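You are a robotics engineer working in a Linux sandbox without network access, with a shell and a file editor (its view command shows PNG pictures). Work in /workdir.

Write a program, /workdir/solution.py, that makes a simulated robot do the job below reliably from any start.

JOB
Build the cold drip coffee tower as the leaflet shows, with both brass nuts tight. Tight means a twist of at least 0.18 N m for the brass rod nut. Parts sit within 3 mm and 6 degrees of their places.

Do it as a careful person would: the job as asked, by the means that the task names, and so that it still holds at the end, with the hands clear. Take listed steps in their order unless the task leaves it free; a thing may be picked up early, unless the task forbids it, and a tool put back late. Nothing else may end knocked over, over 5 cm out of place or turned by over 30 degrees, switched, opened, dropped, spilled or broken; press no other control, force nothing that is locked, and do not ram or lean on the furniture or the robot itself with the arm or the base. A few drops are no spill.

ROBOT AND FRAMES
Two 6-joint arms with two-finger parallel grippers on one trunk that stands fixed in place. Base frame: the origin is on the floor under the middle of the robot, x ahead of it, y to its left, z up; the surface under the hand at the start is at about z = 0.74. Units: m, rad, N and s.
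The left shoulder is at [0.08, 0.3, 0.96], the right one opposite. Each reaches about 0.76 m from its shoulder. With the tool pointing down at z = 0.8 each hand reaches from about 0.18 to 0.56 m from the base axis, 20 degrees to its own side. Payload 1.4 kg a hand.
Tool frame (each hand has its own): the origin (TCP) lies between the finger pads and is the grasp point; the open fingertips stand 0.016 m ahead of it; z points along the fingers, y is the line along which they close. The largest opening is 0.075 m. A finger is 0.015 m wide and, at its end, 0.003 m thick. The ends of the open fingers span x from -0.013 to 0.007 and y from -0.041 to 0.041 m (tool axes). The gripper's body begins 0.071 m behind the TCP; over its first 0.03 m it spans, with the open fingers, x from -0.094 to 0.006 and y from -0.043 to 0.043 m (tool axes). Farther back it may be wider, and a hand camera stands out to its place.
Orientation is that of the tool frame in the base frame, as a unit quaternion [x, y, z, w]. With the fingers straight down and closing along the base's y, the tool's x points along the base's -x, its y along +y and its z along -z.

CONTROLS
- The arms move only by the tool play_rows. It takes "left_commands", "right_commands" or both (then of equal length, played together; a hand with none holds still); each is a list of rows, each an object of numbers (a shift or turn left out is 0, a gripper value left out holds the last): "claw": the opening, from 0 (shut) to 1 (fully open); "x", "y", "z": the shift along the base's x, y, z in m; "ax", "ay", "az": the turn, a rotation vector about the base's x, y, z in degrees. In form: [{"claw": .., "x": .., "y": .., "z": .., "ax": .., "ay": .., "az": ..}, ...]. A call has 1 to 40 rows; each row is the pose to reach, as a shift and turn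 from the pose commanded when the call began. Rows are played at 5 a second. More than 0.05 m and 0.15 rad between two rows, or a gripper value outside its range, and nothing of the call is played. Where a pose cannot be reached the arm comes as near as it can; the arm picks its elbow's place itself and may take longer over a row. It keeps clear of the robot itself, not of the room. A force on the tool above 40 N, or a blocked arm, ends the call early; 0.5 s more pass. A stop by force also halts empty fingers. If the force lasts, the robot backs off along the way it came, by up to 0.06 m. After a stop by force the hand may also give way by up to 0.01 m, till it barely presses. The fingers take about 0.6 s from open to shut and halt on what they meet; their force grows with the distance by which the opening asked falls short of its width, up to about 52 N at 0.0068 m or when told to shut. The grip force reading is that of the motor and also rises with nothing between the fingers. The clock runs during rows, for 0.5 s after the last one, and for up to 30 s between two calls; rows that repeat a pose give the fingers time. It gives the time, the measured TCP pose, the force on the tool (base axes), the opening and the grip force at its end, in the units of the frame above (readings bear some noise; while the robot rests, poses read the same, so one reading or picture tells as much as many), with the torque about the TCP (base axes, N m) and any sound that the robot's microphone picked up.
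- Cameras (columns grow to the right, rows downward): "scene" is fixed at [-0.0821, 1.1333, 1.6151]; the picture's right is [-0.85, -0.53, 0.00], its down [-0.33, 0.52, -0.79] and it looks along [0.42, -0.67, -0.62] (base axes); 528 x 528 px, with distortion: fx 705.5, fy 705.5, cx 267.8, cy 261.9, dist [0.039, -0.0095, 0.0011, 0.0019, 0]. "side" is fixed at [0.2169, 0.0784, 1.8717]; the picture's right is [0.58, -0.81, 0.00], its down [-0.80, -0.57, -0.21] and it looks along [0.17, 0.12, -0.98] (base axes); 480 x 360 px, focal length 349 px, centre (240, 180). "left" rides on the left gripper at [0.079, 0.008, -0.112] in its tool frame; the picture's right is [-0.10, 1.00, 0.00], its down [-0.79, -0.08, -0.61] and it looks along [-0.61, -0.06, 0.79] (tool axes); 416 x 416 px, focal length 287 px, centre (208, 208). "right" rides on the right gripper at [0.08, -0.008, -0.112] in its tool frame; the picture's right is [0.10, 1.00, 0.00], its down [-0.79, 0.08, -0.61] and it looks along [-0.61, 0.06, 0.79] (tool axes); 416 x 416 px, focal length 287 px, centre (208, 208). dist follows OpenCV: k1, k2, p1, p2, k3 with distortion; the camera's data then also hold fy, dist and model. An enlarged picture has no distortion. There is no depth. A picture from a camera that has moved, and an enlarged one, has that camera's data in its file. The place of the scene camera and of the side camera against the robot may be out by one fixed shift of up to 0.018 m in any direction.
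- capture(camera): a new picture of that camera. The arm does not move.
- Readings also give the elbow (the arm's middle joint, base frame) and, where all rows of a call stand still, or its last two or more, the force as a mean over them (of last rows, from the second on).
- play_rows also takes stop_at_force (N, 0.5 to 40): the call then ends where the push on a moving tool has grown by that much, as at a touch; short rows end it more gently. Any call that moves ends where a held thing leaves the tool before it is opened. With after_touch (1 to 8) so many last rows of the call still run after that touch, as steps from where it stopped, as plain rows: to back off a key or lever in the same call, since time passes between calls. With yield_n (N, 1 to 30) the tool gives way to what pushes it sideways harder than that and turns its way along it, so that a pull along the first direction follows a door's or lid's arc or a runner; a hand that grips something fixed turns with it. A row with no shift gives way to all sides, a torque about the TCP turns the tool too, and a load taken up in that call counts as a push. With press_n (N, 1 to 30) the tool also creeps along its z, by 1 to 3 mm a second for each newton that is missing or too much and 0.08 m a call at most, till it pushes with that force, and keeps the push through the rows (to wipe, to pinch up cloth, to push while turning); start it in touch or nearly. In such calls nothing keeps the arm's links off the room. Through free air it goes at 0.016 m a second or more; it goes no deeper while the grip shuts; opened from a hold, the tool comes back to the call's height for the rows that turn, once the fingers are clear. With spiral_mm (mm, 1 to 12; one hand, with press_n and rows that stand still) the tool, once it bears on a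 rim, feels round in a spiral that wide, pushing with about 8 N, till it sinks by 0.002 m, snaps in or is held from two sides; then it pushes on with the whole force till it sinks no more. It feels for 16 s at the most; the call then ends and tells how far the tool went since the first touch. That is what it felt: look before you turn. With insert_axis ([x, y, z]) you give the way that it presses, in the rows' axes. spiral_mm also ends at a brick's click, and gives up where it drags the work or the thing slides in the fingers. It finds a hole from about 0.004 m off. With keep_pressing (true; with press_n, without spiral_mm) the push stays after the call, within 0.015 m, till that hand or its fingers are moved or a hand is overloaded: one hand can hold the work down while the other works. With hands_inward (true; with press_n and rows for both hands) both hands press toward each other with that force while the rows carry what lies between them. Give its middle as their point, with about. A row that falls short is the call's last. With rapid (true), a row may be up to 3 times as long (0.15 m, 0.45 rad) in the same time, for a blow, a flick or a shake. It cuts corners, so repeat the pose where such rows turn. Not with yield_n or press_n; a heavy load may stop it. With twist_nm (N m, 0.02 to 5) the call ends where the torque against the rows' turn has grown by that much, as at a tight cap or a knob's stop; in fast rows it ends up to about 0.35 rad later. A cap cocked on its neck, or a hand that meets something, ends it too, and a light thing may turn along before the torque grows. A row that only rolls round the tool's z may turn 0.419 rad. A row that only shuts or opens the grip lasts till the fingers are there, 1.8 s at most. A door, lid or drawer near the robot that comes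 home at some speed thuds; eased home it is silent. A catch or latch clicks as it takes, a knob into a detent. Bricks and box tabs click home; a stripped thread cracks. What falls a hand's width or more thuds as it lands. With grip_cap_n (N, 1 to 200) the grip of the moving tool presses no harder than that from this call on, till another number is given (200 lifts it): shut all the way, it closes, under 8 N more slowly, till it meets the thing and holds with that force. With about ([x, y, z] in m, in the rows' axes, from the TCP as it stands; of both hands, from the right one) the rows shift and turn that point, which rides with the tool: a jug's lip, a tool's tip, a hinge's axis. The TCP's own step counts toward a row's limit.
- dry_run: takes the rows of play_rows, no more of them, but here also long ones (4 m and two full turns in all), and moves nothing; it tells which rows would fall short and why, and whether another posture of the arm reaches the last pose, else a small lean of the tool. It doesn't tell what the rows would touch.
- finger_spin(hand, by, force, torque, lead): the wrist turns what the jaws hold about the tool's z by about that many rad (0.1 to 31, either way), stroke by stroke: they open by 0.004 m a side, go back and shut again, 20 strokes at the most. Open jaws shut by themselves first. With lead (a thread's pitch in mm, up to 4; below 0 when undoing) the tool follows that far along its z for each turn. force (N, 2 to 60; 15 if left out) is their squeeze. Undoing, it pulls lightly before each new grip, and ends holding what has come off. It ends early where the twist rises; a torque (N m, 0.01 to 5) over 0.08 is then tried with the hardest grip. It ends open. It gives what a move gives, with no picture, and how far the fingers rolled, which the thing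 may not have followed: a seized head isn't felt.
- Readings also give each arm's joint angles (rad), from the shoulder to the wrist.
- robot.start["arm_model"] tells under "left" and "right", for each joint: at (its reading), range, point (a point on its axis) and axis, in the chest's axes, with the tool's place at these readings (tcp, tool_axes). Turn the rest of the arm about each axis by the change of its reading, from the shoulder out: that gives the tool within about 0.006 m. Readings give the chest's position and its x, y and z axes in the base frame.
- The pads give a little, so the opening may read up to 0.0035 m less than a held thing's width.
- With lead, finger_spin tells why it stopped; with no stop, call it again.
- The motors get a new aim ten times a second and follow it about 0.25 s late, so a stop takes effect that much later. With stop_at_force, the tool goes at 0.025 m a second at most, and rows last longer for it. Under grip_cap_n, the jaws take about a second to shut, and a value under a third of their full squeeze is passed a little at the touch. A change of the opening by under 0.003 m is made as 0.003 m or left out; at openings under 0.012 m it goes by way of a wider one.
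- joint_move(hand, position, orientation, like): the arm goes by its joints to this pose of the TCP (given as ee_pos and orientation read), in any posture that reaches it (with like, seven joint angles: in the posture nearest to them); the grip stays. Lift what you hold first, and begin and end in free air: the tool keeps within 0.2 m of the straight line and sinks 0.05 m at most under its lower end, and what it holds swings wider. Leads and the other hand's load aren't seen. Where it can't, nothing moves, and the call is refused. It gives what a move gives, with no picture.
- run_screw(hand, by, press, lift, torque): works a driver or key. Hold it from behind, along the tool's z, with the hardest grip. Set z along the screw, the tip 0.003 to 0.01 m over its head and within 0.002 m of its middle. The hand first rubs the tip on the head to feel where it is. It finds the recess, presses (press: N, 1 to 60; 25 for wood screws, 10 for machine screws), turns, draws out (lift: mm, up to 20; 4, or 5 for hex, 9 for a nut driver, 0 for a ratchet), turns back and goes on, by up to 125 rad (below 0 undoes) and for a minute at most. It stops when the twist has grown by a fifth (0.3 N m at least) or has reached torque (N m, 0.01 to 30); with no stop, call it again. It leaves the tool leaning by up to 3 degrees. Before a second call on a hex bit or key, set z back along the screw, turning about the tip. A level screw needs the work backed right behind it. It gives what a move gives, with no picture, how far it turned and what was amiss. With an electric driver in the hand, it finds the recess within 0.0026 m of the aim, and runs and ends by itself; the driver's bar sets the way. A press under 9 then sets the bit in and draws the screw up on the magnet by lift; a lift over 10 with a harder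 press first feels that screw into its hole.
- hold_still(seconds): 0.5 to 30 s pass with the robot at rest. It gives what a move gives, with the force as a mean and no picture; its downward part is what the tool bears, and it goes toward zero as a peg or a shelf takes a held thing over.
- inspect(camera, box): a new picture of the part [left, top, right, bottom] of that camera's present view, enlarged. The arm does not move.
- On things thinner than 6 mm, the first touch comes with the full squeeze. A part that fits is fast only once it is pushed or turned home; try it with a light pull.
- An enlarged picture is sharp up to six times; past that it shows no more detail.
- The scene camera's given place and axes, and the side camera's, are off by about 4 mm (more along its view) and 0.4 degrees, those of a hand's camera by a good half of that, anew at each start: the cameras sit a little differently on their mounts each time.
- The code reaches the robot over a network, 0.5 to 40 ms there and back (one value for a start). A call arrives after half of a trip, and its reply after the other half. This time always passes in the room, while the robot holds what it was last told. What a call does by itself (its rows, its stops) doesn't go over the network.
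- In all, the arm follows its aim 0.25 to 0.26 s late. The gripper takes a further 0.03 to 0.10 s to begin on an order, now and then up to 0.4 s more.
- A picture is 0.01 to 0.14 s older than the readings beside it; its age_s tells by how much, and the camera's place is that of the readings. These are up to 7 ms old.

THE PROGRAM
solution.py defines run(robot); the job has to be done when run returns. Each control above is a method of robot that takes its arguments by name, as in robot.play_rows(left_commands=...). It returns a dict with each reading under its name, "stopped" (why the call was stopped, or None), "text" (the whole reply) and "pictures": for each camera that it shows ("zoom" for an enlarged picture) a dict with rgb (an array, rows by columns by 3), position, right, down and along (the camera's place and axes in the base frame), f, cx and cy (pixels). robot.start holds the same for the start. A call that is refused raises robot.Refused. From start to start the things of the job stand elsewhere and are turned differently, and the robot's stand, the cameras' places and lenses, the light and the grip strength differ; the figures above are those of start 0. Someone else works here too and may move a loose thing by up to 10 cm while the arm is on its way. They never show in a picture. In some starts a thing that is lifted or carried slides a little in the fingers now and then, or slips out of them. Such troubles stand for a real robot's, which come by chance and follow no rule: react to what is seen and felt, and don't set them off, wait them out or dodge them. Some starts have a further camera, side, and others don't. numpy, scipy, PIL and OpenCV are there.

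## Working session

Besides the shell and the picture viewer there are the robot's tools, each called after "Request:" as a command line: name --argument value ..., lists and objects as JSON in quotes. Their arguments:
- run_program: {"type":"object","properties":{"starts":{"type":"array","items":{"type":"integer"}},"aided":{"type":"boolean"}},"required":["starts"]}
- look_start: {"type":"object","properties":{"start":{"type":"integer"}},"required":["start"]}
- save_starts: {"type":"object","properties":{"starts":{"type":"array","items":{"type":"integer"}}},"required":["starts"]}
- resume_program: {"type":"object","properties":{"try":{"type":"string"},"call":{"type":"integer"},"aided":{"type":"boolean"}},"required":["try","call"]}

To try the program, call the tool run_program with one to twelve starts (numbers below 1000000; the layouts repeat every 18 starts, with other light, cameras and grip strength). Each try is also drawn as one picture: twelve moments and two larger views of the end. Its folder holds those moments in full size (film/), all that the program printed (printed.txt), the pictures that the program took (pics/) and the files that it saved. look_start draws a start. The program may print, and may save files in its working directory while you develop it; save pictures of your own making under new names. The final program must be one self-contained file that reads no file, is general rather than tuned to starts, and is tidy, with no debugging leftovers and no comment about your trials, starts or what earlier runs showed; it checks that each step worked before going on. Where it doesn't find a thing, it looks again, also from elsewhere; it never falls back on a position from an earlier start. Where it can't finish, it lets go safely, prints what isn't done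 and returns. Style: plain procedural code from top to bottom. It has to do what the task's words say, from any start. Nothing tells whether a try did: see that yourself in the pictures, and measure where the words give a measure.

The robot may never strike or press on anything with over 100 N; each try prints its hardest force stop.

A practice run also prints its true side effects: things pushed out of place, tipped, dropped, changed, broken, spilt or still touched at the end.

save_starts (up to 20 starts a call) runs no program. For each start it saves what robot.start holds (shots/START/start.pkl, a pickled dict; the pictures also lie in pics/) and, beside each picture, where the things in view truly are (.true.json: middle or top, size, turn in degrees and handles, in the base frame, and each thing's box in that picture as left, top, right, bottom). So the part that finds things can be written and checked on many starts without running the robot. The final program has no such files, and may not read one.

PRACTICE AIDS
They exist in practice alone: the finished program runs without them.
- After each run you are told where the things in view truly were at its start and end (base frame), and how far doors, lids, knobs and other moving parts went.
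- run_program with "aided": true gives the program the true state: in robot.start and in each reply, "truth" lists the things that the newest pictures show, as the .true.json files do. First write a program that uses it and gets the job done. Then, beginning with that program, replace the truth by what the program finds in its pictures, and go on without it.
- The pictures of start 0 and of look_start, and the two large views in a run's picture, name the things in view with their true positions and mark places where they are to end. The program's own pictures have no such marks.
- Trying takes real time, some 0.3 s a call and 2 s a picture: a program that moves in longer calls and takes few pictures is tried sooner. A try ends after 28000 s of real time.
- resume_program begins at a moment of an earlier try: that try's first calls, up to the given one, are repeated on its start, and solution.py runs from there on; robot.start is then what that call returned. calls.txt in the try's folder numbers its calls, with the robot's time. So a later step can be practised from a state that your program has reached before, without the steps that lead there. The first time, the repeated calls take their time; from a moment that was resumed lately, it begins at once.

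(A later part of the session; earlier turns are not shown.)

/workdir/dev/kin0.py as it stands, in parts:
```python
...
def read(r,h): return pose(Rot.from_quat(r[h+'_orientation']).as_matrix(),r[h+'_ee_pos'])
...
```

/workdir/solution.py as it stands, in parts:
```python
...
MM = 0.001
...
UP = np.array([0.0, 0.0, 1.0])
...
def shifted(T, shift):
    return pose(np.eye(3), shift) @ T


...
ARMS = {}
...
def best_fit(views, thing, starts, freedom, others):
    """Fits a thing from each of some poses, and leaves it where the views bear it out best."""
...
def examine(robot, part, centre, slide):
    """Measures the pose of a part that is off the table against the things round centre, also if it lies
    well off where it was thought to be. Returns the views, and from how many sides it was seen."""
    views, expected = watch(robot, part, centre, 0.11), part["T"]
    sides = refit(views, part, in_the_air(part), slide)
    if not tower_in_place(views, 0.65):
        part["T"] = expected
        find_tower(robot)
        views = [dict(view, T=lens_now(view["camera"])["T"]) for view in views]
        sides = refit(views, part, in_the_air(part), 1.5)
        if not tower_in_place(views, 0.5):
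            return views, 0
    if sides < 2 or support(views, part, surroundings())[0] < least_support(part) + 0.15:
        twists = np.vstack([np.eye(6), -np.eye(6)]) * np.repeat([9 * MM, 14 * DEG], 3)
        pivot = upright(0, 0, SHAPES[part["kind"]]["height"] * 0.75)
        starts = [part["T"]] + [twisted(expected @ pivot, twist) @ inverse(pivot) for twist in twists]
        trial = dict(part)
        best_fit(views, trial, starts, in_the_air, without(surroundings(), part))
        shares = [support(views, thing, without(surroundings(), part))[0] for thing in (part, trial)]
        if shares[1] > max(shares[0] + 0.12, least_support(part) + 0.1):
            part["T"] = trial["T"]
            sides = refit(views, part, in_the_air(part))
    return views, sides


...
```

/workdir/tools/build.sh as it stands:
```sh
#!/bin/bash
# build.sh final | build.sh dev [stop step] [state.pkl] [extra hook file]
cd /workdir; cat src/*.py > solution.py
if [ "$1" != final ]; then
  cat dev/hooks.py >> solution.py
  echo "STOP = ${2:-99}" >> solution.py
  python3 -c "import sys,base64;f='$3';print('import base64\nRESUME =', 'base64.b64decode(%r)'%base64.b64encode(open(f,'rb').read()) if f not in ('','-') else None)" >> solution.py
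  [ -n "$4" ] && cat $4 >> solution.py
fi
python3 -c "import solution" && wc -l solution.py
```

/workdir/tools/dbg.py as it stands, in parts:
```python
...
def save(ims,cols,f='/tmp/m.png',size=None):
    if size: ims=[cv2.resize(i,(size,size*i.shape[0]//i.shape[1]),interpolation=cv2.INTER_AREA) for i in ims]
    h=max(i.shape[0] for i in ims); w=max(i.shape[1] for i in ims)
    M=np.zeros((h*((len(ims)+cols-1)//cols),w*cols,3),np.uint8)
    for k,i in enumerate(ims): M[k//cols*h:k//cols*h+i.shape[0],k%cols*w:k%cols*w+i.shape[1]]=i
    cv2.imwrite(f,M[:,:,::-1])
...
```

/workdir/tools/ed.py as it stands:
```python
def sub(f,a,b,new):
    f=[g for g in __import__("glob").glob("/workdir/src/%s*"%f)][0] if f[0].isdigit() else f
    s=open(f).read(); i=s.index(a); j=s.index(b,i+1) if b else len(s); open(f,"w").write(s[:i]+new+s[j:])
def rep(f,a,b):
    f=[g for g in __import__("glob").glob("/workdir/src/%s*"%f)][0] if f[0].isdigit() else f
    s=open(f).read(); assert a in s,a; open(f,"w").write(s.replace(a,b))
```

```bash
cd /workdir; cat src/80_steps.py
```

```text
# ---------------------------------------------------------------- taking and placing

# The hardest push (N) on the valve's plug.
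MOST_PRESS = 22
# These parts sit loosely in each other, so their offsets could add up.
NESTED = ("cup", "sieve", "spreader")


def holding(hand):
    """Tells whether the hand still has its part; if not, that part counts as lost."""
    arm = ARMS[hand]
    if arm["held"] and arm["opening"] < 0.35 * GRIPS[arm["held"]["kind"]][1] * MM:
        arm["held"].update(lost=True, fallen=True)
        arm["held"] = None
    return arm["held"] is not None


def reach_for(robot, hand, part, grasp):
    """Brings the hand down to a pose on a part, guided by its camera. Tells whether it got there,
    and by how much the hand truly stands off its reckoned place."""
    kind, expected, pad = part["kind"], part["T"], pose(np.eye(3), PAD)
    views = watch(robot, part, middle_of(part), 0.16)
    moved = notice_moves(views, expected[:3, 3])
    for height in (SHAPES[kind]["height"] - (GRIPS[kind][0] - 8) * MM, 0.0):
        # The second, grazing view may show no more than half of a glossy part's outline.
        if not refit(views, part, on_table(part, 5)) and (height or support(views, part, surroundings())[0] < 0.4):
            part["lost"] = True
        error = arm_error(views, hand, middle_of(part))
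        target = shifted(part["T"] @ grasp, -error)
        if part.get("lost") or moved or np.linalg.norm(twist_between(expected, part["T"]) * [1, 1, 1, 0, 0, 0.1]) > 0.01:
            return False, error
        if height:
            glide(robot, hand, shifted(target, UP * height))
            # A lying vessel would be seen end-on, without its band.
            if is_vessel(part) and shows_yaw(part):
                break
            views = [take_view(robot, hand)]
    if not poise(robot, hand, pad, target @ pad, 5 * MM, 1.1 * MM):
        return False, error
    dip(robot, hand, PAD, apply(target, PAD)[2])
    return apply(tool_now(hand), PAD)[2] < apply(target, PAD)[2] + 3 * MM, error


def take_hold(robot, hand, part, grasp, stretch=None):
    """Closes the hand on a part, if need be after stretching beyond the grasp as far as the arm goes.
    Tells whether the hand then holds it; if not, the hand is drawn up again."""
    arm, kind = ARMS[hand], part["kind"]
    over = shifted(part["T"] @ grasp, UP * hover_height(kind))
    if not travel(robot, hand, solve_joints(hand, over), taking_opening(kind, part["T"])):
        return False
    there, error = reach_for(robot, hand, part, grasp)
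    if there and stretch is not None:
        tool = tool_now(hand)
        glide(robot, hand, shifted(tool, stretch), 0.5 * MM, free=False)
        for _ in range(3):
            dip(robot, hand, PAD, apply(tool, PAD)[2])
    if there:
        set_opening(robot, hand, 0, GRIPS[kind][2])
        arm["held"], arm["grip"] = part, inverse(tool_now(hand)) @ shifted(part["T"], -error)
        arm["grip"][1, 3] = 0
    if not holding(hand):
        draw_up(robot, hand, (over - tool_now(hand))[2, 3])
    return holding(hand)


def draw_up(robot, hand, height):
    glide(robot, hand, shifted(tool_now(hand), UP * height), 0.01, free=False)


def pick(robot, hand, part, grasp, stretch=None):
    """Takes a part up. Tells whether the hand then holds it."""
    if take_hold(robot, hand, part, grasp, stretch):
        draw_up(robot, hand, hover_height(part["kind"]))
    return holding(hand)


def sight_load(robot, hand, centre, slide=0.2):
    """Measures how the held part lies against the things round centre. Tells from how many sides it was seen."""
    arm = ARMS[hand]
    part = arm["held"]
    sides = examine(robot, part, centre, slide)[1]
    if sides:
        arm["grip"] = inverse(tool_now(hand)) @ part["T"]
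    part["T"] = tool_now(hand) @ arm["grip"]
    return sides


def bring_observer(robot, hand, centre, attempt):
    """Has the idle hand's camera look at centre from the working hand's side."""
    sight = centre - lens_now(hand)["T"][:3, 3]
    aside, elevation = ((75, 25), (45, 20), (110, 35))[attempt % 3]
    look_at(robot, OTHER[hand], centre, np.arctan2(sight[1], sight[0]) + SIDE[hand] * aside * DEG, elevation * DEG)


def plan_placing(hand, place):
    """The easiest of the turns that the held part may have at its place, and how far over that it is let go."""
    part = ARMS[hand]["held"]
    turns = np.array([upright(0, 0, 0, yaw) for yaw in ((0, np.pi) if part["kind"] == "yoke" else HEADINGS)])
    tools = pose_of(place) @ turns @ inverse(ARMS[hand]["grip"])
    for highest in (place["drop"], min(2 * place["drop"], place["drop"] + 3 * MM)):
        costs, drops = strain(hand, tools, highest, place["over"] + 0.015, narrow_opening(part["kind"]), without(THINGS, part))
        costs = over_stroke(costs + slope_cost(tools), place["turn"])
        level, index = np.unravel_index(costs.argmin(), costs.shape)
        if np.isfinite(costs.min()):
            return turns[index], drops[level]
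    return None, 0.0


def line_up(robot, hand, place, turned, attempt):
    """Brings the held part just over the mouth of its fit, till it is seen to be on course.
    Later attempts aim a little aside. Returns the part's goal, or None."""
    arm = ARMS[hand]
    part = arm["held"]
    aside = 1.2 * MM * (attempt > 1) * turn(UP * 2.4 * attempt)[0]
    above = shifted(pose_of(place) @ turned, UP * (place["over"] + 0.02)) @ inverse(arm["grip"])
    if not (travel(robot, hand, solve_joints(hand, above)) and holding(hand)):
        return None
    centre = pose_of(place)[:3, 3] + UP * place["over"]
    vantages = [0, 1, 2] if "seat" in place else []
    if vantages and not can_see(OTHER[hand], part):
        bring_observer(robot, hand, centre, vantages.pop(0))
    for look in range(7):
        sides = sight_load(robot, hand, centre, 1.0 if attempt and not look else 0.2)
        while sides < 2 and vantages:
            bring_observer(robot, hand, centre, vantages.pop(0))
            sides = sight_load(robot, hand, centre)
        goal = shifted(pose_of(place) @ turned, aside)
        over = shifted(goal, UP * place["over"])
        miss = course(hand, arm["grip"], over)[1]
        if not (holding(hand) and (sides or "seat" not in place)) or np.linalg.norm(miss * [1, 1, 0, 0.1, 0.1, 0.1]) > 0.035:
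            break
        miss *= [1, 1, 0, 0.012, 0.012, 0.06 * (part["kind"] == "yoke")]
        if look and np.linalg.norm(miss) < place["leeway"] * (0.9 + look / 8):
            return goal if place["gate"] in (0, place["over"]) or poise_at_mouth(robot, hand, goal, place["gate"]) else None
        if not (poise(robot, hand, arm["grip"], over, 7 * MM, place["leeway"] / 2) and holding(hand)):
            break
    return None


def poise_at_mouth(robot, hand, goal, gate):
    """Brings the held part just over a fit deep in a vessel. A plug leans inward by as much as the press will tip it outward."""
    if not holding(hand):
        return False
    swing = jacobian(frames_at(hand, links_now(hand)), goal[:3, 3])[:, 1]
    mouth = twisted(goal, np.r_[UP, swing[3:] / swing[2] * (ARMS[hand]["held"]["kind"] == "valve")] * gate)
    return poise(robot, hand, ARMS[hand]["grip"], mouth, 6 * MM, 0.5 * MM) and holding(hand)


def press(robot, hand, goal, inside):
    """Pushes the held plug toward its goal by the shoulder alone, harder bit by bit. Once it is nearer than inside,
    the push ends where some newtons more sink it no deeper. The shoulder's lag tells the force; the other
    motors take up their share of it, so that the plug stays upright. Returns the last force."""
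    arm = ARMS[hand]
    plug, before, trim, mark, limit = arm["held"], arm["gears"], np.zeros(6), inside, MOST_PRESS
    lead, down = push_levers(hand) / STIFFNESS, usual_drag(before)[0] * SHOULDER
    for _ in range(30):
        force = max(0.0, (arm["aim"] - arm["gears"] - down)[1] / lead[1])
        height = (plug["T"] - goal)[2, 3] + force * FLEX
        if height < mark:
            mark, limit = height - MM, min(force + 4.5, MOST_PRESS)
        fingers_slide, wrist_gives = height < -3 * MM, (before - arm["gears"])[3] > 0.016
        if force > limit or fingers_slide or wrist_gives:
            break
        trim[3:] = np.clip(trim + before - arm["gears"], -0.03, 0.03)[3:]
        aim = np.where(SHOULDER, arm["gears"] + down + 2 * lead, before + trim + 1.3 * lead) + force * lead
        if not (play(robot, hand, [aim] * 3) and holding(hand)):
            break
    return force


def plug_in(robot, hand, goal, gate, inside=7 * MM):
    """Pushes the held plug home, and eases off. Tells whether the hand still holds it."""
    arm = ARMS[hand]
    dip(robot, hand, arm["grip"][:3, 3], goal[2, 3] + gate - MM, 1.5 * MM)
    if not holding(hand):
        return False
    force = press(robot, hand, goal, inside)
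    lever, up = push_levers(hand), usual_drag(arm["gears"])[1] * SHOULDER
    play(robot, hand, [arm["gears"] + 0.9 * up + left * lever / STIFFNESS - SHOULDER * (force - left) * FLEX / lever[1]
                       for left in np.linspace(force, 0, 8)])
    return holding(hand)


def lower(robot, hand, goal, gate, drop, firmness):
    """Lowers the held part through the mouth of its fit, to the height drop over its goal.
    Tells whether it is there, or at least so deep in its fit that it can't miss its seat."""
    arm = ARMS[hand]
    part, grip = arm["held"], arm["grip"]
    foot, floor = grip[:3, 3], goal[2, 3] + drop
    if gate - drop > 7 * MM and not dip(robot, hand, foot, goal[2, 3] + gate - 7 * MM, 2.5 * MM, firmness):
        return False
    if part["kind"] in ("long", "short"):
        # In a light grip, a spindle follows its rod instead of binding on it.
        set_opening(robot, hand, 0, 12)
    forget_friction(hand)
    stalls = 0
    while part["T"][2, 3] > floor + 12 * MM and stalls < 3 and holding(hand):
        z = max(part["T"][2, 3] - 0.03, floor + 5 * MM)
        glide(robot, hand, shifted(goal, UP * (z - goal[2, 3])) @ inverse(grip), 0.006, free=False)
        stalls += int((part["T"][2, 3] - z) / (7 * MM))
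    if part["T"][2, 3] < floor + 15 * MM:
        dip(robot, hand, foot, floor, MM, firmness)
    return holding(hand) and part["T"][2, 3] < floor + np.clip(0.4 * (gate - drop), 2.5 * MM, 0.025)


def centre_load(robot, hand):
    """Swings the held part, which the shoulder's arc has left at one side of its fit, to the tower's axis."""
    part = ARMS[hand]["held"]
    for _ in range(3):
        links, miss = links_now(hand), (the("base")["T"] - part["T"])[:3, 3] * [1, 1, 0]
        if np.linalg.norm(miss) < 0.8 * MM:
            break
        J = jacobian(frames_at(hand, links), part["T"][:3, 3])[:3, 3:5] * [[1], [1], [0.3]]
        follow(robot, hand, [links + np.r_[0, 0, 0, np.linalg.lstsq(J, miss, rcond=None)[0], 0]], free=False)


def ease_off(robot, hand, opening):
    """Takes the strain out of the arm, and opens the hand."""
    play(robot, hand, [ARMS[hand]["gears"]])
    set_opening(robot, hand, opening)


def withdraw(robot, hand, place):
    """Draws the held part up out of its fit, with no more than a light pull. Tells whether it came free."""
    part, tool, seat, gain = ARMS[hand]["held"], tool_now(hand), pose_of(place)[:3, 3], np.inf
    near = np.linalg.norm(part["T"][:2, 3] - seat[:2]) < 0.02
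    while near and gain > 5 * MM and part["T"][2, 3] < seat[2] + place["over"] + 8 * MM and holding(hand):
        z = tool_now(hand)[2, 3]
        glide(robot, hand, shifted(tool, UP * (z + 0.015 - tool[2, 3])), 0.01, free=False)
        gain = tool_now(hand)[2, 3] - z
    return gain > 5 * MM or part["T"][2, 3] > seat[2] + place["gate"] + 5 * MM


def let_go(robot, hand, place, drop):
    """Leaves the held part in or over its place, and draws the hand up."""
    kind = ARMS[hand]["held"]["kind"]
    ARMS[hand]["held"] = None
    ease_off(robot, hand, narrow_opening(kind))
    lift = min(place["over"] - drop, TABLE + ROD_TOP + 0.03 - tool_now(hand)[2, 3])
    glide(robot, hand, shifted(tool_now(hand), UP * max(hover_height(kind), lift)), 0.012)


def put(robot, hand, place):
    """Sets the held part into a place and lets go. Tells whether it got that far."""
    part = ARMS[hand]["held"]
    withdraw(robot, hand, place)
    for attempt in range(4):
        turned, drop = plan_placing(hand, place) if holding(hand) else (None, 0.0)
        if turned is None:
            break
        goal = line_up(robot, hand, place, turned, attempt)
        if part["kind"] == "valve" and "seat" in place:
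            home = goal is not None and plug_in(robot, hand, goal, place["gate"]) and stuck(part, place)
        else:
            home = goal is not None and lower(robot, hand, goal, place["gate"], drop, 1 + attempt / 4)
            home = home and (not place["turn"] or start_thread(robot, hand, place))
        if home and part["kind"] in NESTED and "seat" in place:
            centre_load(robot, hand)
        # A part that has caught in its fit is left there: a harder pull would lift the tower.
        if home or (holding(hand) and not withdraw(robot, hand, place)):
            part["lost"] = part["fallen"] = "seat" not in place and (drop > 5 * MM or lean_of(pose_of(place)) > 1)
            let_go(robot, hand, place, drop)
            return True
    return False


def stuck(part, place):
    """Whether a plug is so deep in its neck that a pull would lift the vessel with it."""
    offset = (part["T"] - pose_of(place))[:3, 3] * [0.5, 0.5, 1]
    return part["kind"] == "valve" and "seat" in place and np.linalg.norm(offset) < 14 * MM


def press_again(robot, hand, part, grasp, place):
    """Sets a stuck plug upright and pushes it once more. Tells whether the hand got hold of it."""
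    if not take_hold(robot, hand, part, grasp):
        return False
    sight_load(robot, hand, middle_of(part))
    goal = upright(*pose_of(place)[:3, 3], yaw_of(part["T"]))
    glide(robot, hand, shifted(goal, UP * (part["T"] - goal)[2, 3]) @ inverse(ARMS[hand]["grip"]), free=False)
    if holding(hand):
        plug_in(robot, hand, goal, place["gate"], (part["T"] - goal)[2, 3] / 2)
    if holding(hand):
        let_go(robot, hand, place, 0.0)
    return True


def set_down(robot, hand):
    """Leaves the held part on a free spot of the table, upright if the grasp allows it.
    Tells whether the hand is then empty."""
    part = ARMS[hand]["held"]
    for lean, drop in ((0.0, 4.5 * MM), (0.0, 0.02), (np.pi / 2, 0.02), (np.pi, 0.02)):
        for T in free_spots(part, [hand])[:30]:
            if holding(hand):
                put(robot, hand, table_place(resting(part["kind"], *T[:2, 3], yaw_of(T), lean), drop))
    return not holding(hand)


def lift_nearer(robot, hand, part):
    """Pinches a part as little short of its middle as need be, and stands it nearer. Tells whether there was a way to try."""
    kind, heading = part["kind"], bearing(hand, middle_of(part))
    height, width, _ = GRIPS[kind]
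    for short in np.arange(4, 12 + width / 4, 2):
        stretch = turn(UP * heading)[:, 0] * short * MM
        spot = part["T"][:3, 3] + UP * (height + 5) * MM - stretch
        tools = np.array([tool_pose(spot, heading, tilt * DEG) @ upright(*-PAD) for tilt in np.arange(30, 90, 0.5)])
        costs = strain(hand, tools, 0, hover_height(kind), wide_opening(kind), THINGS)[0][0]
        if costs.min() < 5:
            return not pick(robot, hand, part, inverse(part["T"]) @ tools[costs.argmin()], stretch) or set_down(robot, hand)
    return False


def drag_nearer(robot, hand, part):
    """Drags a flat part toward the robot, with shut fingers in its hole. Tells whether there was a way to try."""
    heading = bearing(hand, middle_of(part))
    inward = -turn(UP * heading)[:, 0]
    spot = part["T"][:3, 3] + UP * (SHAPES[part["kind"]]["height"] + 5 * MM) + inward * 4 * MM
    tools = np.array([tool_pose(spot, heading + aside * DEG, tilt) @ upright(0, 0, 0, roll * DEG) @ upright(*-PAD)
                      for tilt in TILTS[8:] for aside in (-12, 0, 12) for roll in range(-105, 106, 15)])
    pull = inward * np.clip(np.linalg.norm((part["T"] - ARMS[hand]["mount"])[:2, 3]) - 0.66, 0.03, 0.08)
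    costs = sum(strain(hand, shifted(tools, pull * share), 0, 0.03, 0.0, without(THINGS, part))[0][0] for share in (0, 0.5, 1))
    tool = tools[costs.argmin()]
    if np.isfinite(costs.min()) and travel(robot, hand, solve_joints(hand, shifted(tool, UP * 0.03)), 0.0):
        if reach_for(robot, hand, part, inverse(part["T"]) @ tool)[0]:
            way = np.array([shifted(tool_now(hand), pull * share) for share in np.linspace(0, 1, 16)])
            follow(robot, hand, solve_joints(hand, way) + SHOULDER * 0.03, free=False)
            part["T"], part["lost"] = shifted(part["T"], pull), True
        glide(robot, hand, shifted(tool_now(hand), UP * 0.04), 0.01, free=False)
    return np.isfinite(costs.min())


def draw_nearer(robot, part):
    """Fetches a part that stands too far off for a proper grasp. Tells whether there was a way to try."""
    distance, hand = min((np.linalg.norm((part["T"] - ARMS[h]["mount"])[:2, 3]), h) for h in HANDS)
    fetch = drag_nearer if part["kind"] in ("lid", "yoke") else lift_nearer
    return distance > 0.62 and park(robot, OTHER[hand], middle_of(part)[None]) and fetch(robot, hand, part)


def seated(robot, hand, part, place):
    """Looks at a part that a hand has let go, in doubt from other sides too. Tells whether it sits in its place.
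    The first verdict is stricter than the job asks; after each new try at the part, it is less so."""
    grace = part.get("grace", 0.0)
    for attempt in range(3):
        if attempt:
            bring_observer(robot, hand, middle_of(part), attempt)
        part["T"] = upright(*pose_of(place)[:3, 3], yaw_of(part["T"]))
        views, sides = examine(robot, part, middle_of(part), 0.6)
        ideal = dict(part, T=upright(*pose_of(place)[:3, 3], yaw_of(part["T"])))
        near = np.linalg.norm(middle_of(part) - middle_of(ideal)) < (2 + grace) * place["leeway"]
        shares = [support(views, thing, without(surroundings(), part))[0] for thing in (part, ideal)]
        if sides and ((near and lean_of(part["T"]) < (4 + grace) * DEG) or shares[1] > shares[0] - 0.08):
            part["lost"] = part["fallen"] = False
            return True
    part["lost"] = part["fallen"] = not sides
    part["grace"] = min(grace + 0.6, 1.5)
    return False
```

```bash
cd /workdir; ls runs/040_start301/pics | awk -F_ '$1>=130 && $1<=160' | head -40; sed -n 138,152p runs/040_start301/calls.txt | cut -c1-200; grep -n "beaker" src/70_grasp.py | head
```

```text
130_right.json
130_right.png
131_zoom.json
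131_zoom.png
133_zoom.json
133_zoom.png
134_right.json
134_right.png
135_zoom.json
135_zoom.png
143_zoom.json
143_zoom.png
144_right.json
144_right.png
145_zoom.json
145_zoom.png
152_right.json
152_right.png
153_zoom.json
153_zoom.png
154_zoom.json
154_zoom.png
156_right.json
156_right.png
138 277.6 s play_rows
139 279.5 s play_rows
140 281.9 s play_rows
141 290.9 s play_rows
142 295.1 s play_rows
143 298.1 s play_rows
144 298.1 s inspect
145 298.2 s inspect
146 298.2 s inspect
147 303.3 s play_rows
148 303.3 s inspect
149 303.4 s inspect
150 303.5 s inspect
151 309.4 s play_rows
152 309.5 s inspect
4:GRIPS = {"mat": (3.5, 58, 20), "beaker": (35, 56, 25), "long": (76, 26, 48), "short": (50, 26, 48),
```

```bash
cd /workdir; python3 -c "
from PIL import Image
ims=[Image.open('runs/040_start301/pics/'+n).convert('RGB').resize((416,416)) for n in ('134_right.png','143_zoom.png','144_right.png','145_zoom.png')]
o=Image.new('RGB',(416*4,416))
for i,m in enumerate(ims):o.paste(m,(416*i,0))
o.save('/tmp/m.png')"
```

```text
(no output)
```

View /tmp/m.png

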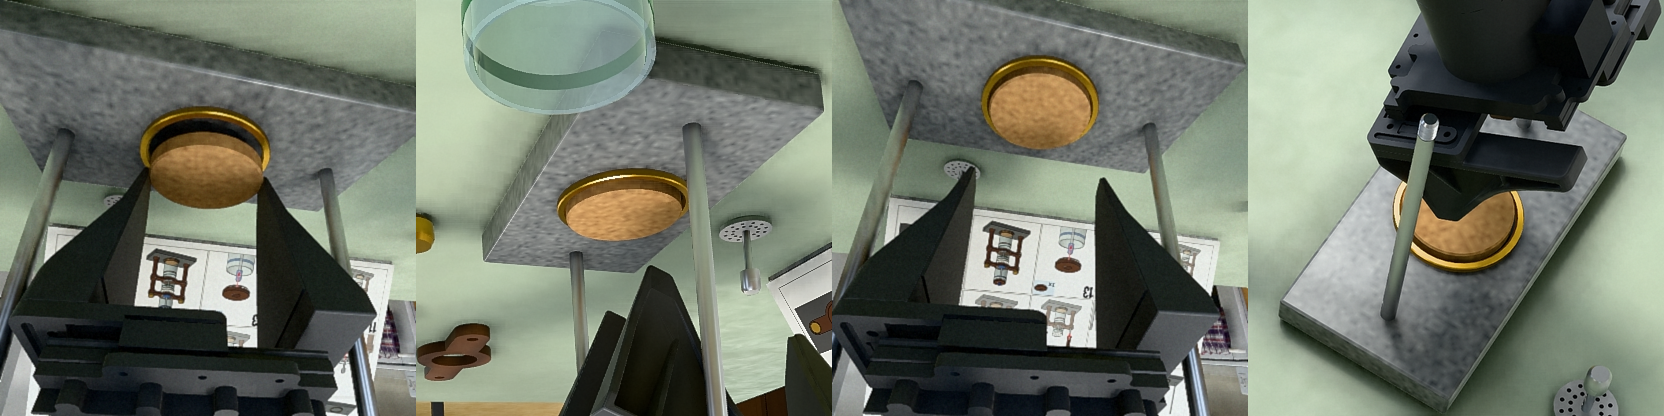

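```bash
cd /workdir; ls runs/040_start301/pics/*.png | xargs -n1 basename | awk -F_ '$1>=150 && $1<=185' | tr '\n' ' '; python3 -c "
from PIL import Image
import glob,os
fs=[f for f in sorted(glob.glob('runs/040_start301/pics/*.png')) if 160<=int(os.path.basename(f).split('_')[0])<=176][:8]
print(fs)
ims=[Image.open(n).convert('RGB').resize((416,416)) for n in fs]
o=Image.new('RGB',(416*4,832))
for i,m in enumerate(ims):o.paste(m,(416*(i%4),416*(i//4)))
o.save('/tmp/m.png')"
```

```text
152_right.png 153_zoom.png 154_zoom.png 156_right.png 168_zoom.png 169_zoom.png 170_zoom.png 172_zoom.png 173_zoom.png 174_zoom.png 177_zoom.png 178_zoom.png 179_zoom.png 181_zoom.png 182_right.png 183_zoom.png 185_zoom.png ['runs/040_start301/pics/168_zoom.png', 'runs/040_start301/pics/169_zoom.png', 'runs/040_start301/pics/170_zoom.png', 'runs/040_start301/pics/172_zoom.png', 'runs/040_start301/pics/173_zoom.png', 'runs/040_start301/pics/174_zoom.png']
```

View /tmp/m.png

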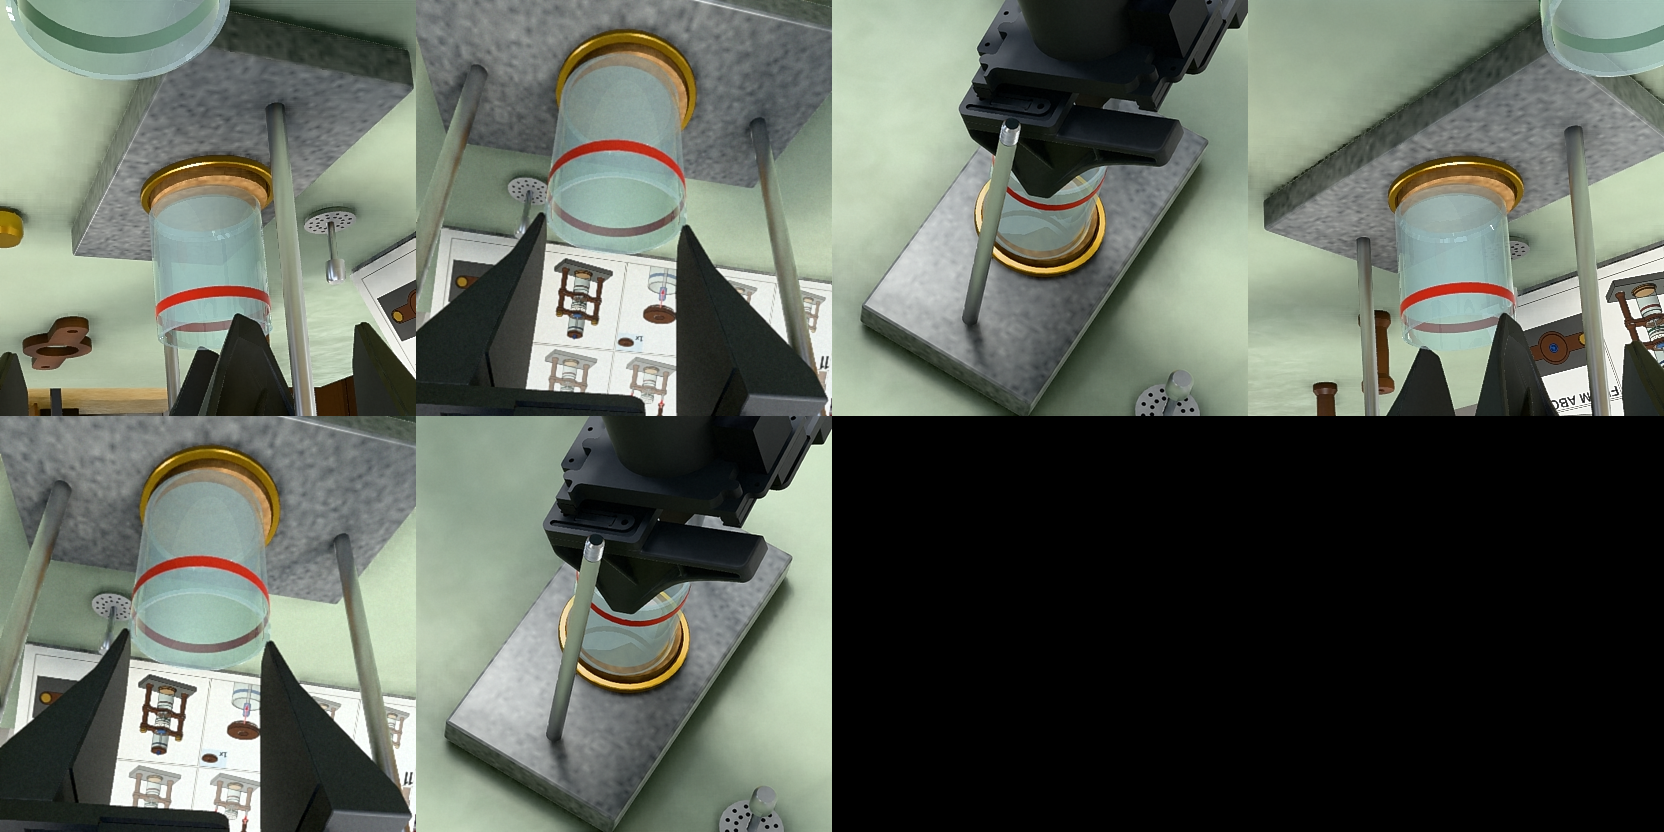

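```bash
cd /workdir; python3 - <<'E'
exec(open('tools/ed.py').read())
rep('65','''        trial = dict(part)
        best_fit(views, trial, starts, in_the_air''','''        if any(arm["held"] is part for arm in ARMS.values()):
            starts += [shifted(expected, -UP * slip * MM) for slip in (18, 27)]
        trial = dict(part)
        best_fit(views, trial, starts, in_the_air''')
E
grep -n "^ARMS\|ARMS\[hand\] = \|ARMS.update\|ARMS.clear" src/*.py; grep -n "def shifted" -A6 src/*.py; tools/build.sh final; awk 'length>130' solution.py; python3 -m pyflakes solution.py 2>&1 | head; python3 -c "import solution"; wc solution.py; cp -r src /tmp/src_041; cp solution.py /tmp/solution_041.py
```

```text
src/40_arm.py:26:ARMS = {}
src/40_arm.py:140:    ARMS[hand] = arm = {"given_mount": pose(np.eye(3), shoulder), "held": None, "opening": start[hand + "_opening"],
src/10_head.py:57:def shifted(T, shift):
src/10_head.py-58-    return pose(np.eye(3), shift) @ T
src/10_head.py-59-
src/10_head.py-60-
src/10_head.py-61-def tool_pose(p, heading, tilt):
src/10_head.py-62-    """A tool that closes on a level line and points down, tilted toward its heading."""
src/10_head.py-63-    return pose(turn(UP * heading) @ turn([0, np.pi - tilt, 0]), p)
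2462 solution.py
python3.13: No module named pyflakes
  2462  16127 122959 solution.py
```

Request:
run_program --starts '[308,309,310,311,312,313,314,315]'

```text
start 308: the program ran to its end; ended at 2093 s after 1264 calls; force stops 0; side effects: none; picture: runs/041_start308/film.png
truly, at the start (base frame, m): cork mat middle [0.32, 0.029, 0.744], turned 141.0 degrees; red banded beaker middle [0.32, 0.21, 0.772], turned 98.0 degrees; long wooden spindle middle [0.297, 0.455, 0.784], turned -95.0 degrees; short wooden spindle middle [0.495, 0.295, 0.771], turned -33.0 degrees; wooden yoke middle [0.47, 0.52, 0.745], turned 80.0 degrees; long wooden spindle middle [0.61, -0.096, 0.784], turned -26.0 degrees; short wooden spindle middle [0.612, -0.001, 0.771], turned -150.0 degrees; wooden yoke middle [0.436, -0.147, 0.745], turned -51.0 degrees; green banded grounds cup middle [0.419, 0.377, 0.768], turned -87.0 degrees; blue banded water flask middle [0.659, 0.56, 0.783], turned 123.0 degrees; steel stem sieve middle [0.373, 0.109, 0.761], turned 12.0 degrees; white drip spreader middle [0.718, -0.174, 0.747], turned 78.0 degrees; blue drip valve middle [0.613, -0.309, 0.792], turned 167.0 degrees; wooden flask lid middle [0.346, 0.55, 0.747], turned -160.0 degrees; brass rod nut middle [0.65, 0.206, 0.748], turned 54.0 degrees; brass rod nut middle [0.515, 0.348, 0.748], turned -58.0 degrees
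truly, at the end (base frame, m): cork mat middle [0.506, 0.11, 0.764], turned 178.0 degrees; red banded beaker middle [0.505, 0.109, 0.801], turned 123.0 degrees; long wooden spindle middle [0.505, 0.18, 0.804], turned 170.0 degrees; short wooden spindle middle [0.505, 0.18, 0.889], turned -34.0 degrees; wooden yoke middle [0.505, 0.11, 0.925], turned -90.0 degrees; long wooden spindle middle [0.505, 0.04, 0.804], turned -8.0 degrees; short wooden spindle middle [0.505, 0.039, 0.889], turned -144.0 degrees; wooden yoke middle [0.505, 0.11, 0.853], turned -90.0 degrees; green banded grounds cup middle [0.505, 0.11, 0.87], turned -164.0 degrees; blue banded water flask middle [0.504, 0.11, 0.957], turned 76.0 degrees; steel stem sieve middle [0.504, 0.11, 0.867], turned 14.0 degrees; white drip spreader middle [0.505, 0.109, 0.899], turned 77.0 degrees; blue drip valve middle [0.503, 0.11, 0.97], turned -150.0 degrees; wooden flask lid middle [0.505, 0.11, 1.001], turned 134.0 degrees; brass rod nut middle [0.505, 0.04, 0.938], turned 49.0 degrees; brass rod nut middle [0.506, 0.18, 0.938], turned -68.0 degrees

start 309: the program ran to its end; ended at 2582 s after 1536 calls; force stops 0; side effects: none; picture: runs/041_start309/film.png
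truly, at the start (base frame, m): cork mat middle [0.624, 0.123, 0.744], turned -88.0 degrees; red banded beaker middle [0.555, -0.118, 0.772], turned 150.0 degrees; long wooden spindle middle [0.454, 0.241, 0.784], turned -79.0 degrees; short wooden spindle middle [0.401, 0.461, 0.771], turned 68.0 degrees; wooden yoke middle [0.509, 0.368, 0.745], turned -74.0 degrees; long wooden spindle middle [0.697, -0.167, 0.784], turned 13.0 degrees; short wooden spindle middle [0.411, -0.2, 0.771], turned -1.0 degrees; wooden yoke middle [0.33, -0.096, 0.745], turned -101.0 degrees; green banded grounds cup middle [0.342, 0.372, 0.768], turned -73.0 degrees; blue banded water flask middle [0.393, 0.165, 0.783], turned -7.0 degrees; steel stem sieve middle [0.596, 0.0, 0.761], turned -147.0 degrees; white drip spreader middle [0.489, -0.314, 0.747], turned 163.0 degrees; blue drip valve middle [0.601, -0.234, 0.792], turned 171.0 degrees; wooden flask lid middle [0.619, 0.261, 0.747], turned -86.0 degrees; brass rod nut middle [0.629, 0.361, 0.748], turned 172.0 degrees; brass rod nut middle [0.413, 0.103, 0.748], turned 173.0 degrees
truly, at the end (base frame, m): cork mat middle [0.506, 0.111, 0.764], turned -82.0 degrees; red banded beaker middle [0.506, 0.11, 0.801], turned -169.0 degrees; long wooden spindle middle [0.507, 0.181, 0.804], turned -87.0 degrees; short wooden spindle middle [0.506, 0.18, 0.889], turned 32.0 degrees; wooden yoke middle [0.505, 0.111, 0.853], turned -90.0 degrees; long wooden spindle middle [0.505, 0.04, 0.804], turned 37.0 degrees; short wooden spindle middle [0.505, 0.04, 0.889], turned 25.0 degrees; wooden yoke middle [0.506, 0.111, 0.925], turned -91.0 degrees; green banded grounds cup middle [0.506, 0.111, 0.87], turned -141.0 degrees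; blue banded water flask middle [0.505, 0.111, 0.957], turned -12.0 degrees; steel stem sieve middle [0.505, 0.111, 0.867], turned -143.0 degrees; white drip spreader middle [0.506, 0.11, 0.899], turned -138.0 degrees; blue drip valve middle [0.506, 0.112, 0.97], turned -153.0 degrees; wooden flask lid middle [0.504, 0.111, 1.001], turned -98.0 degrees; brass rod nut middle [0.507, 0.181, 0.938], turned 162.0 degrees; brass rod nut middle [0.506, 0.041, 0.938], turned -76.0 degrees

start 310: the program ran to its end; ended at 2080 s after 1214 calls; force stops 0; side effects: none; picture: runs/041_start310/film.png
truly, at the start (base frame, m): cork mat middle [0.515, 0.509, 0.744], turned -33.0 degrees; red banded beaker middle [0.545, -0.422, 0.772], turned -155.0 degrees; long wooden spindle middle [0.559, 0.327, 0.784], turned -139.0 degrees; short wooden spindle middle [0.553, 0.134, 0.771], turned 12.0 degrees; wooden yoke middle [0.557, 0.229, 0.745], turned -9.0 degrees; long wooden spindle middle [0.41, -0.263, 0.784], turned 109.0 degrees; short wooden spindle middle [0.618, -0.226, 0.771], turned 131.0 degrees; wooden yoke middle [0.483, -0.171, 0.745], turned -94.0 degrees; green banded grounds cup middle [0.319, 0.286, 0.768], turned 165.0 degrees; blue banded water flask middle [0.746, 0.313, 0.783], turned 34.0 degrees; steel stem sieve middle [0.356, 0.162, 0.761], turned -134.0 degrees; white drip spreader middle [0.351, -0.358, 0.747], turned 71.0 degrees; blue drip valve middle [0.555, -0.184, 0.792], turned -88.0 degrees; wooden flask lid middle [0.398, 0.47, 0.747], turned -145.0 degrees; brass rod nut middle [0.348, 0.073, 0.748], turned 174.0 degrees; brass rod nut middle [0.347, -0.007, 0.748], turned -112.0 degrees
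truly, at the end (base frame, m): cork mat middle [0.456, 0.06, 0.764], turned -71.0 degrees; red banded beaker middle [0.455, 0.061, 0.801], turned -145.0 degrees; long wooden spindle middle [0.457, 0.13, 0.804], turned -166.0 degrees; short wooden spindle middle [0.457, 0.131, 0.889], turned 5.0 degrees; wooden yoke middle [0.455, 0.06, 0.853], turned -92.0 degrees; long wooden spindle middle [0.453, -0.009, 0.804], turned 120.0 degrees; short wooden spindle middle [0.453, -0.01, 0.889], turned 157.0 degrees; wooden yoke middle [0.455, 0.06, 0.925], turned -92.0 degrees; green banded grounds cup middle [0.454, 0.06, 0.87], turned 122.0 degrees; blue banded water flask middle [0.455, 0.06, 0.957], turned 2.0 degrees; steel stem sieve middle [0.454, 0.059, 0.867], turned -142.0 degrees; white drip spreader middle [0.455, 0.06, 0.899], turned 122.0 degrees; blue drip valve middle [0.456, 0.06, 0.97], turned -60.0 degrees; wooden flask lid middle [0.455, 0.06, 1.001], turned 160.0 degrees; brass rod nut middle [0.458, 0.13, 0.938], turned -177.0 degrees; brass rod nut middle [0.453, -0.01, 0.938], turned -116.0 degrees

start 311: the program ran to its end; ended at 2150 s after 1279 calls; force stops 0; side effects: none; picture: runs/041_start311/film.png
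truly, at the start (base frame, m): cork mat middle [0.524, 0.28, 0.744], turned -141.0 degrees; red banded beaker middle [0.275, 0.206, 0.772], turned 77.0 degrees; long wooden spindle middle [0.493, 0.598, 0.784], turned 0.0 degrees; short wooden spindle middle [0.367, 0.37, 0.771], turned -127.0 degrees; wooden yoke middle [0.389, 0.495, 0.745], turned -100.0 degrees; long wooden spindle middle [0.524, 0.054, 0.784], turned -37.0 degrees; short wooden spindle middle [0.601, -0.166, 0.771], turned 19.0 degrees; wooden yoke middle [0.354, -0.016, 0.745], turned 134.0 degrees; green banded grounds cup middle [0.491, 0.481, 0.768], turned -126.0 degrees; blue banded water flask middle [0.446, 0.678, 0.783], turned 20.0 degrees; steel stem sieve middle [0.22, 0.123, 0.761], turned -119.0 degrees; white drip spreader middle [0.494, -0.096, 0.747], turned 10.0 degrees; blue drip valve middle [0.589, -0.065, 0.792], turned -9.0 degrees; wooden flask lid middle [0.299, 0.651, 0.747], turned -133.0 degrees; brass rod nut middle [0.216, 0.521, 0.748], turned 107.0 degrees; brass rod nut middle [0.507, 0.139, 0.748], turned -95.0 degrees
truly, at the end (base frame, m): cork mat middle [0.405, 0.21, 0.764], turned -127.0 degrees; red banded beaker middle [0.406, 0.209, 0.801], turned 132.0 degrees; long wooden spindle middle [0.404, 0.279, 0.804], turned 0.0 degrees; short wooden spindle middle [0.404, 0.279, 0.889], turned -145.0 degrees; wooden yoke middle [0.403, 0.209, 0.853], turned -90.0 degrees; long wooden spindle middle [0.403, 0.139, 0.804], turned -14.0 degrees; short wooden spindle middle [0.403, 0.139, 0.889], turned 52.0 degrees; wooden yoke middle [0.403, 0.21, 0.925], turned 90.0 degrees; green banded grounds cup middle [0.403, 0.21, 0.87], turned 151.0 degrees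; blue banded water flask middle [0.403, 0.209, 0.957], turned -45.0 degrees; steel stem sieve middle [0.403, 0.21, 0.867], turned -150.0 degrees; white drip spreader middle [0.403, 0.209, 0.899], turned 35.0 degrees; blue drip valve middle [0.404, 0.21, 0.97], turned 17.0 degrees; wooden flask lid middle [0.403, 0.21, 1.001], turned 156.0 degrees; brass rod nut middle [0.404, 0.28, 0.938], turned 13.0 degrees; brass rod nut middle [0.404, 0.14, 0.938], turned -142.0 degrees

start 312: the program ran to its end; ended at 2293 s after 1371 calls; force stops 0; side effects: none; picture: runs/041_start312/film.png
truly, at the start (base frame, m): cork mat middle [0.286, 0.266, 0.744], turned 84.0 degrees; red banded beaker middle [0.359, -0.247, 0.772], turned -51.0 degrees; long wooden spindle middle [0.599, 0.326, 0.784], turned 32.0 degrees; short wooden spindle middle [0.718, 0.444, 0.771], turned -35.0 degrees; wooden yoke middle [0.455, 0.447, 0.745], turned -117.0 degrees; long wooden spindle middle [0.567, -0.339, 0.784], turned -66.0 degrees; short wooden spindle middle [0.505, -0.31, 0.771], turned 166.0 degrees; wooden yoke middle [0.468, -0.143, 0.745], turned -85.0 degrees; green banded grounds cup middle [0.254, 0.383, 0.768], turned 168.0 degrees; blue banded water flask middle [0.574, 0.154, 0.783], turned -90.0 degrees; steel stem sieve middle [0.314, 0.136, 0.761], turned 174.0 degrees; white drip spreader middle [0.297, -0.015, 0.747], turned 27.0 degrees; blue drip valve middle [0.557, -0.175, 0.792], turned 40.0 degrees; wooden flask lid middle [0.462, 0.229, 0.747], turned 77.0 degrees; brass rod nut middle [0.371, 0.169, 0.748], turned 95.0 degrees; brass rod nut middle [0.334, 0.348, 0.748], turned 160.0 degrees
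truly, at the end (base frame, m): cork mat middle [0.455, 0.062, 0.764], turned 112.0 degrees; red banded beaker middle [0.455, 0.06, 0.801], turned -60.0 degrees; long wooden spindle middle [0.456, 0.131, 0.804], turned 0.0 degrees; short wooden spindle middle [0.456, 0.131, 0.889], turned -72.0 degrees; wooden yoke middle [0.455, 0.06, 0.925], turned 90.0 degrees; long wooden spindle middle [0.455, -0.01, 0.804], turned -33.0 degrees; short wooden spindle middle [0.455, -0.01, 0.889], turned -167.0 degrees; wooden yoke middle [0.455, 0.06, 0.853], turned -90.0 degrees; green banded grounds cup middle [0.454, 0.061, 0.87], turned 19.0 degrees; blue banded water flask middle [0.455, 0.061, 0.957], turned -96.0 degrees; steel stem sieve middle [0.456, 0.061, 0.867], turned -142.0 degrees; white drip spreader middle [0.455, 0.06, 0.899], turned 57.0 degrees; blue drip valve middle [0.456, 0.061, 0.97], turned 71.0 degrees; wooden flask lid middle [0.455, 0.06, 1.001], turned 58.0 degrees; brass rod nut middle [0.455, -0.01, 0.938], turned 95.0 degrees; brass rod nut middle [0.456, 0.13, 0.938], turned 134.0 degrees

start 313: the program ran to its end; ended at 2145 s after 1275 calls; force stops 0; side effects: none; picture: runs/041_start313/film.png
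truly, at the start (base frame, m): cork mat middle [0.333, 0.036, 0.744], turned 135.0 degrees; red banded beaker middle [0.565, -0.21, 0.772], turned -136.0 degrees; long wooden spindle middle [0.618, 0.155, 0.784], turned -21.0 degrees; short wooden spindle middle [0.623, 0.468, 0.771], turned 143.0 degrees; wooden yoke middle [0.575, 0.326, 0.745], turned -60.0 degrees; long wooden spindle middle [0.625, 0.051, 0.784], turned 128.0 degrees; short wooden spindle middle [0.641, -0.368, 0.771], turned 137.0 degrees; wooden yoke middle [0.363, -0.107, 0.745], turned -42.0 degrees; green banded grounds cup middle [0.329, 0.32, 0.768], turned -85.0 degrees; blue banded water flask middle [0.351, 0.15, 0.783], turned 5.0 degrees; steel stem sieve middle [0.6, -0.081, 0.761], turned -40.0 degrees; white drip spreader middle [0.467, -0.24, 0.747], turned -5.0 degrees; blue drip valve middle [0.574, -0.306, 0.792], turned 47.0 degrees; wooden flask lid middle [0.421, 0.252, 0.747], turned -177.0 degrees; brass rod nut middle [0.386, 0.431, 0.748], turned 43.0 degrees; brass rod nut middle [0.306, -0.255, 0.748], turned -43.0 degrees
truly, at the end (base frame, m): cork mat middle [0.504, 0.109, 0.764], turned 171.0 degrees; red banded beaker middle [0.504, 0.109, 0.801], turned -123.0 degrees; long wooden spindle middle [0.504, 0.179, 0.804], turned 4.0 degrees; short wooden spindle middle [0.504, 0.179, 0.889], turned 112.0 degrees; wooden yoke middle [0.503, 0.109, 0.853], turned -91.0 degrees; long wooden spindle middle [0.503, 0.04, 0.804], turned 130.0 degrees; short wooden spindle middle [0.503, 0.039, 0.889], turned -178.0 degrees; wooden yoke middle [0.504, 0.109, 0.925], turned -90.0 degrees; green banded grounds cup middle [0.503, 0.108, 0.87], turned -174.0 degrees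; blue banded water flask middle [0.504, 0.109, 0.957], turned 7.0 degrees; steel stem sieve middle [0.502, 0.108, 0.867], turned -28.0 degrees; white drip spreader middle [0.503, 0.107, 0.899], turned 43.0 degrees; blue drip valve middle [0.506, 0.108, 0.97], turned 91.0 degrees; wooden flask lid middle [0.504, 0.108, 1.001], turned 165.0 degrees; brass rod nut middle [0.505, 0.179, 0.938], turned -81.0 degrees; brass rod nut middle [0.503, 0.039, 0.938], turned -126.0 degrees

start 314: the program ran to its end; ended at 2084 s after 1242 calls; force stops 0; side effects: none; picture: runs/041_start314/film.png
truly, at the start (base frame, m): cork mat middle [0.588, 0.457, 0.744], turned -147.0 degrees; red banded beaker middle [0.461, -0.422, 0.772], turned 109.0 degrees; long wooden spindle middle [0.353, 0.452, 0.784], turned 69.0 degrees; short wooden spindle middle [0.584, 0.344, 0.771], turned -7.0 degrees; wooden yoke middle [0.451, 0.311, 0.745], turned -92.0 degrees; long wooden spindle middle [0.593, -0.133, 0.784], turned -130.0 degrees; short wooden spindle middle [0.286, -0.23, 0.771], turned 58.0 degrees; wooden yoke middle [0.469, -0.179, 0.745], turned -84.0 degrees; green banded grounds cup middle [0.58, 0.554, 0.768], turned -152.0 degrees; blue banded water flask middle [0.56, 0.237, 0.783], turned 28.0 degrees; steel stem sieve middle [0.589, -0.067, 0.761], turned 83.0 degrees; white drip spreader middle [0.287, -0.343, 0.747], turned 68.0 degrees; blue drip valve middle [0.667, -0.38, 0.792], turned 163.0 degrees; wooden flask lid middle [0.283, 0.299, 0.747], turned -130.0 degrees; brass rod nut middle [0.297, 0.079, 0.748], turned 166.0 degrees; brass rod nut middle [0.296, 0.187, 0.748], turned 111.0 degrees
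truly, at the end (base frame, m): cork mat middle [0.452, 0.059, 0.764], turned -168.0 degrees; red banded beaker middle [0.451, 0.06, 0.801], turned 125.0 degrees; long wooden spindle middle [0.455, 0.13, 0.804], turned -23.0 degrees; short wooden spindle middle [0.455, 0.129, 0.889], turned -42.0 degrees; wooden yoke middle [0.452, 0.06, 0.853], turned 88.0 degrees; long wooden spindle middle [0.45, -0.011, 0.804], turned -121.0 degrees; short wooden spindle middle [0.45, -0.01, 0.889], turned 84.0 degrees; wooden yoke middle [0.452, 0.06, 0.925], turned -93.0 degrees; green banded grounds cup middle [0.451, 0.06, 0.87], turned -178.0 degrees; blue banded water flask middle [0.452, 0.059, 0.957], turned 2.0 degrees; steel stem sieve middle [0.452, 0.06, 0.867], turned 87.0 degrees; white drip spreader middle [0.452, 0.059, 0.899], turned 121.0 degrees; blue drip valve middle [0.452, 0.058, 0.97], turned -152.0 degrees; wooden flask lid middle [0.452, 0.059, 1.001], turned -156.0 degrees; brass rod nut middle [0.45, -0.01, 0.938], turned 156.0 degrees; brass rod nut middle [0.455, 0.129, 0.938], turned 146.0 degrees

start 315: the program ran to its end; ended at 2049 s after 1216 calls; force stops 0; side effects: none; picture: runs/041_start315/film.png
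truly, at the start (base frame, m): cork mat middle [0.268, 0.229, 0.744], turned 127.0 degrees; red banded beaker middle [0.558, -0.328, 0.772], turned 78.0 degrees; long wooden spindle middle [0.417, 0.332, 0.784], turned -72.0 degrees; short wooden spindle middle [0.531, 0.403, 0.771], turned 48.0 degrees; wooden yoke middle [0.411, 0.199, 0.745], turned -75.0 degrees; long wooden spindle middle [0.522, -0.175, 0.784], turned 39.0 degrees; short wooden spindle middle [0.344, -0.481, 0.771], turned 82.0 degrees; wooden yoke middle [0.399, -0.317, 0.745], turned 109.0 degrees; green banded grounds cup middle [0.271, 0.077, 0.768], turned -116.0 degrees; blue banded water flask middle [0.578, 0.334, 0.783], turned -2.0 degrees; steel stem sieve middle [0.525, -0.492, 0.761], turned 129.0 degrees; white drip spreader middle [0.271, -0.233, 0.747], turned -39.0 degrees; blue drip valve middle [0.578, -0.011, 0.792], turned 156.0 degrees; wooden flask lid middle [0.779, 0.215, 0.747], turned 58.0 degrees; brass rod nut middle [0.37, -0.191, 0.748], turned 167.0 degrees; brass rod nut middle [0.583, -0.203, 0.748], turned -158.0 degrees
truly, at the end (base frame, m): cork mat middle [0.455, -0.04, 0.764], turned 66.0 degrees; red banded beaker middle [0.455, -0.039, 0.801], turned 82.0 degrees; long wooden spindle middle [0.455, 0.03, 0.804], turned -77.0 degrees; short wooden spindle middle [0.454, 0.03, 0.889], turned -14.0 degrees; wooden yoke middle [0.455, -0.04, 0.853], turned -90.0 degrees; long wooden spindle middle [0.454, -0.11, 0.804], turned 46.0 degrees; short wooden spindle middle [0.454, -0.11, 0.889], turned 139.0 degrees; wooden yoke middle [0.454, -0.04, 0.925], turned 90.0 degrees; green banded grounds cup middle [0.456, -0.04, 0.87], turned -123.0 degrees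; blue banded water flask middle [0.453, -0.04, 0.957], turned -45.0 degrees; steel stem sieve middle [0.456, -0.04, 0.867], turned -171.0 degrees; white drip spreader middle [0.457, -0.04, 0.899], turned -15.0 degrees; blue drip valve middle [0.452, -0.039, 0.97], turned 161.0 degrees; wooden flask lid middle [0.454, -0.04, 1.001], turned 20.0 degrees; brass rod nut middle [0.455, 0.03, 0.938], turned -159.0 degrees; brass rod nut middle [0.455, -0.11, 0.938], turned -133.0 degrees
```

```bash
cd /workdir; for s in 308 309 310 311 312 313 314 315; do echo "== $s: $(cat runs/041_start$s/printed.txt | head -5)"; done; ls runs/041_start309; cmp solution.py /tmp/solution_041.py && echo same
```

```text
== 308: 
== 309: 
== 310: 
== 311: 
== 312: 
== 313: 
== 314: 
== 315: 
calls.txt
film
film.png
pics
printed.txt
solution.py
same
```

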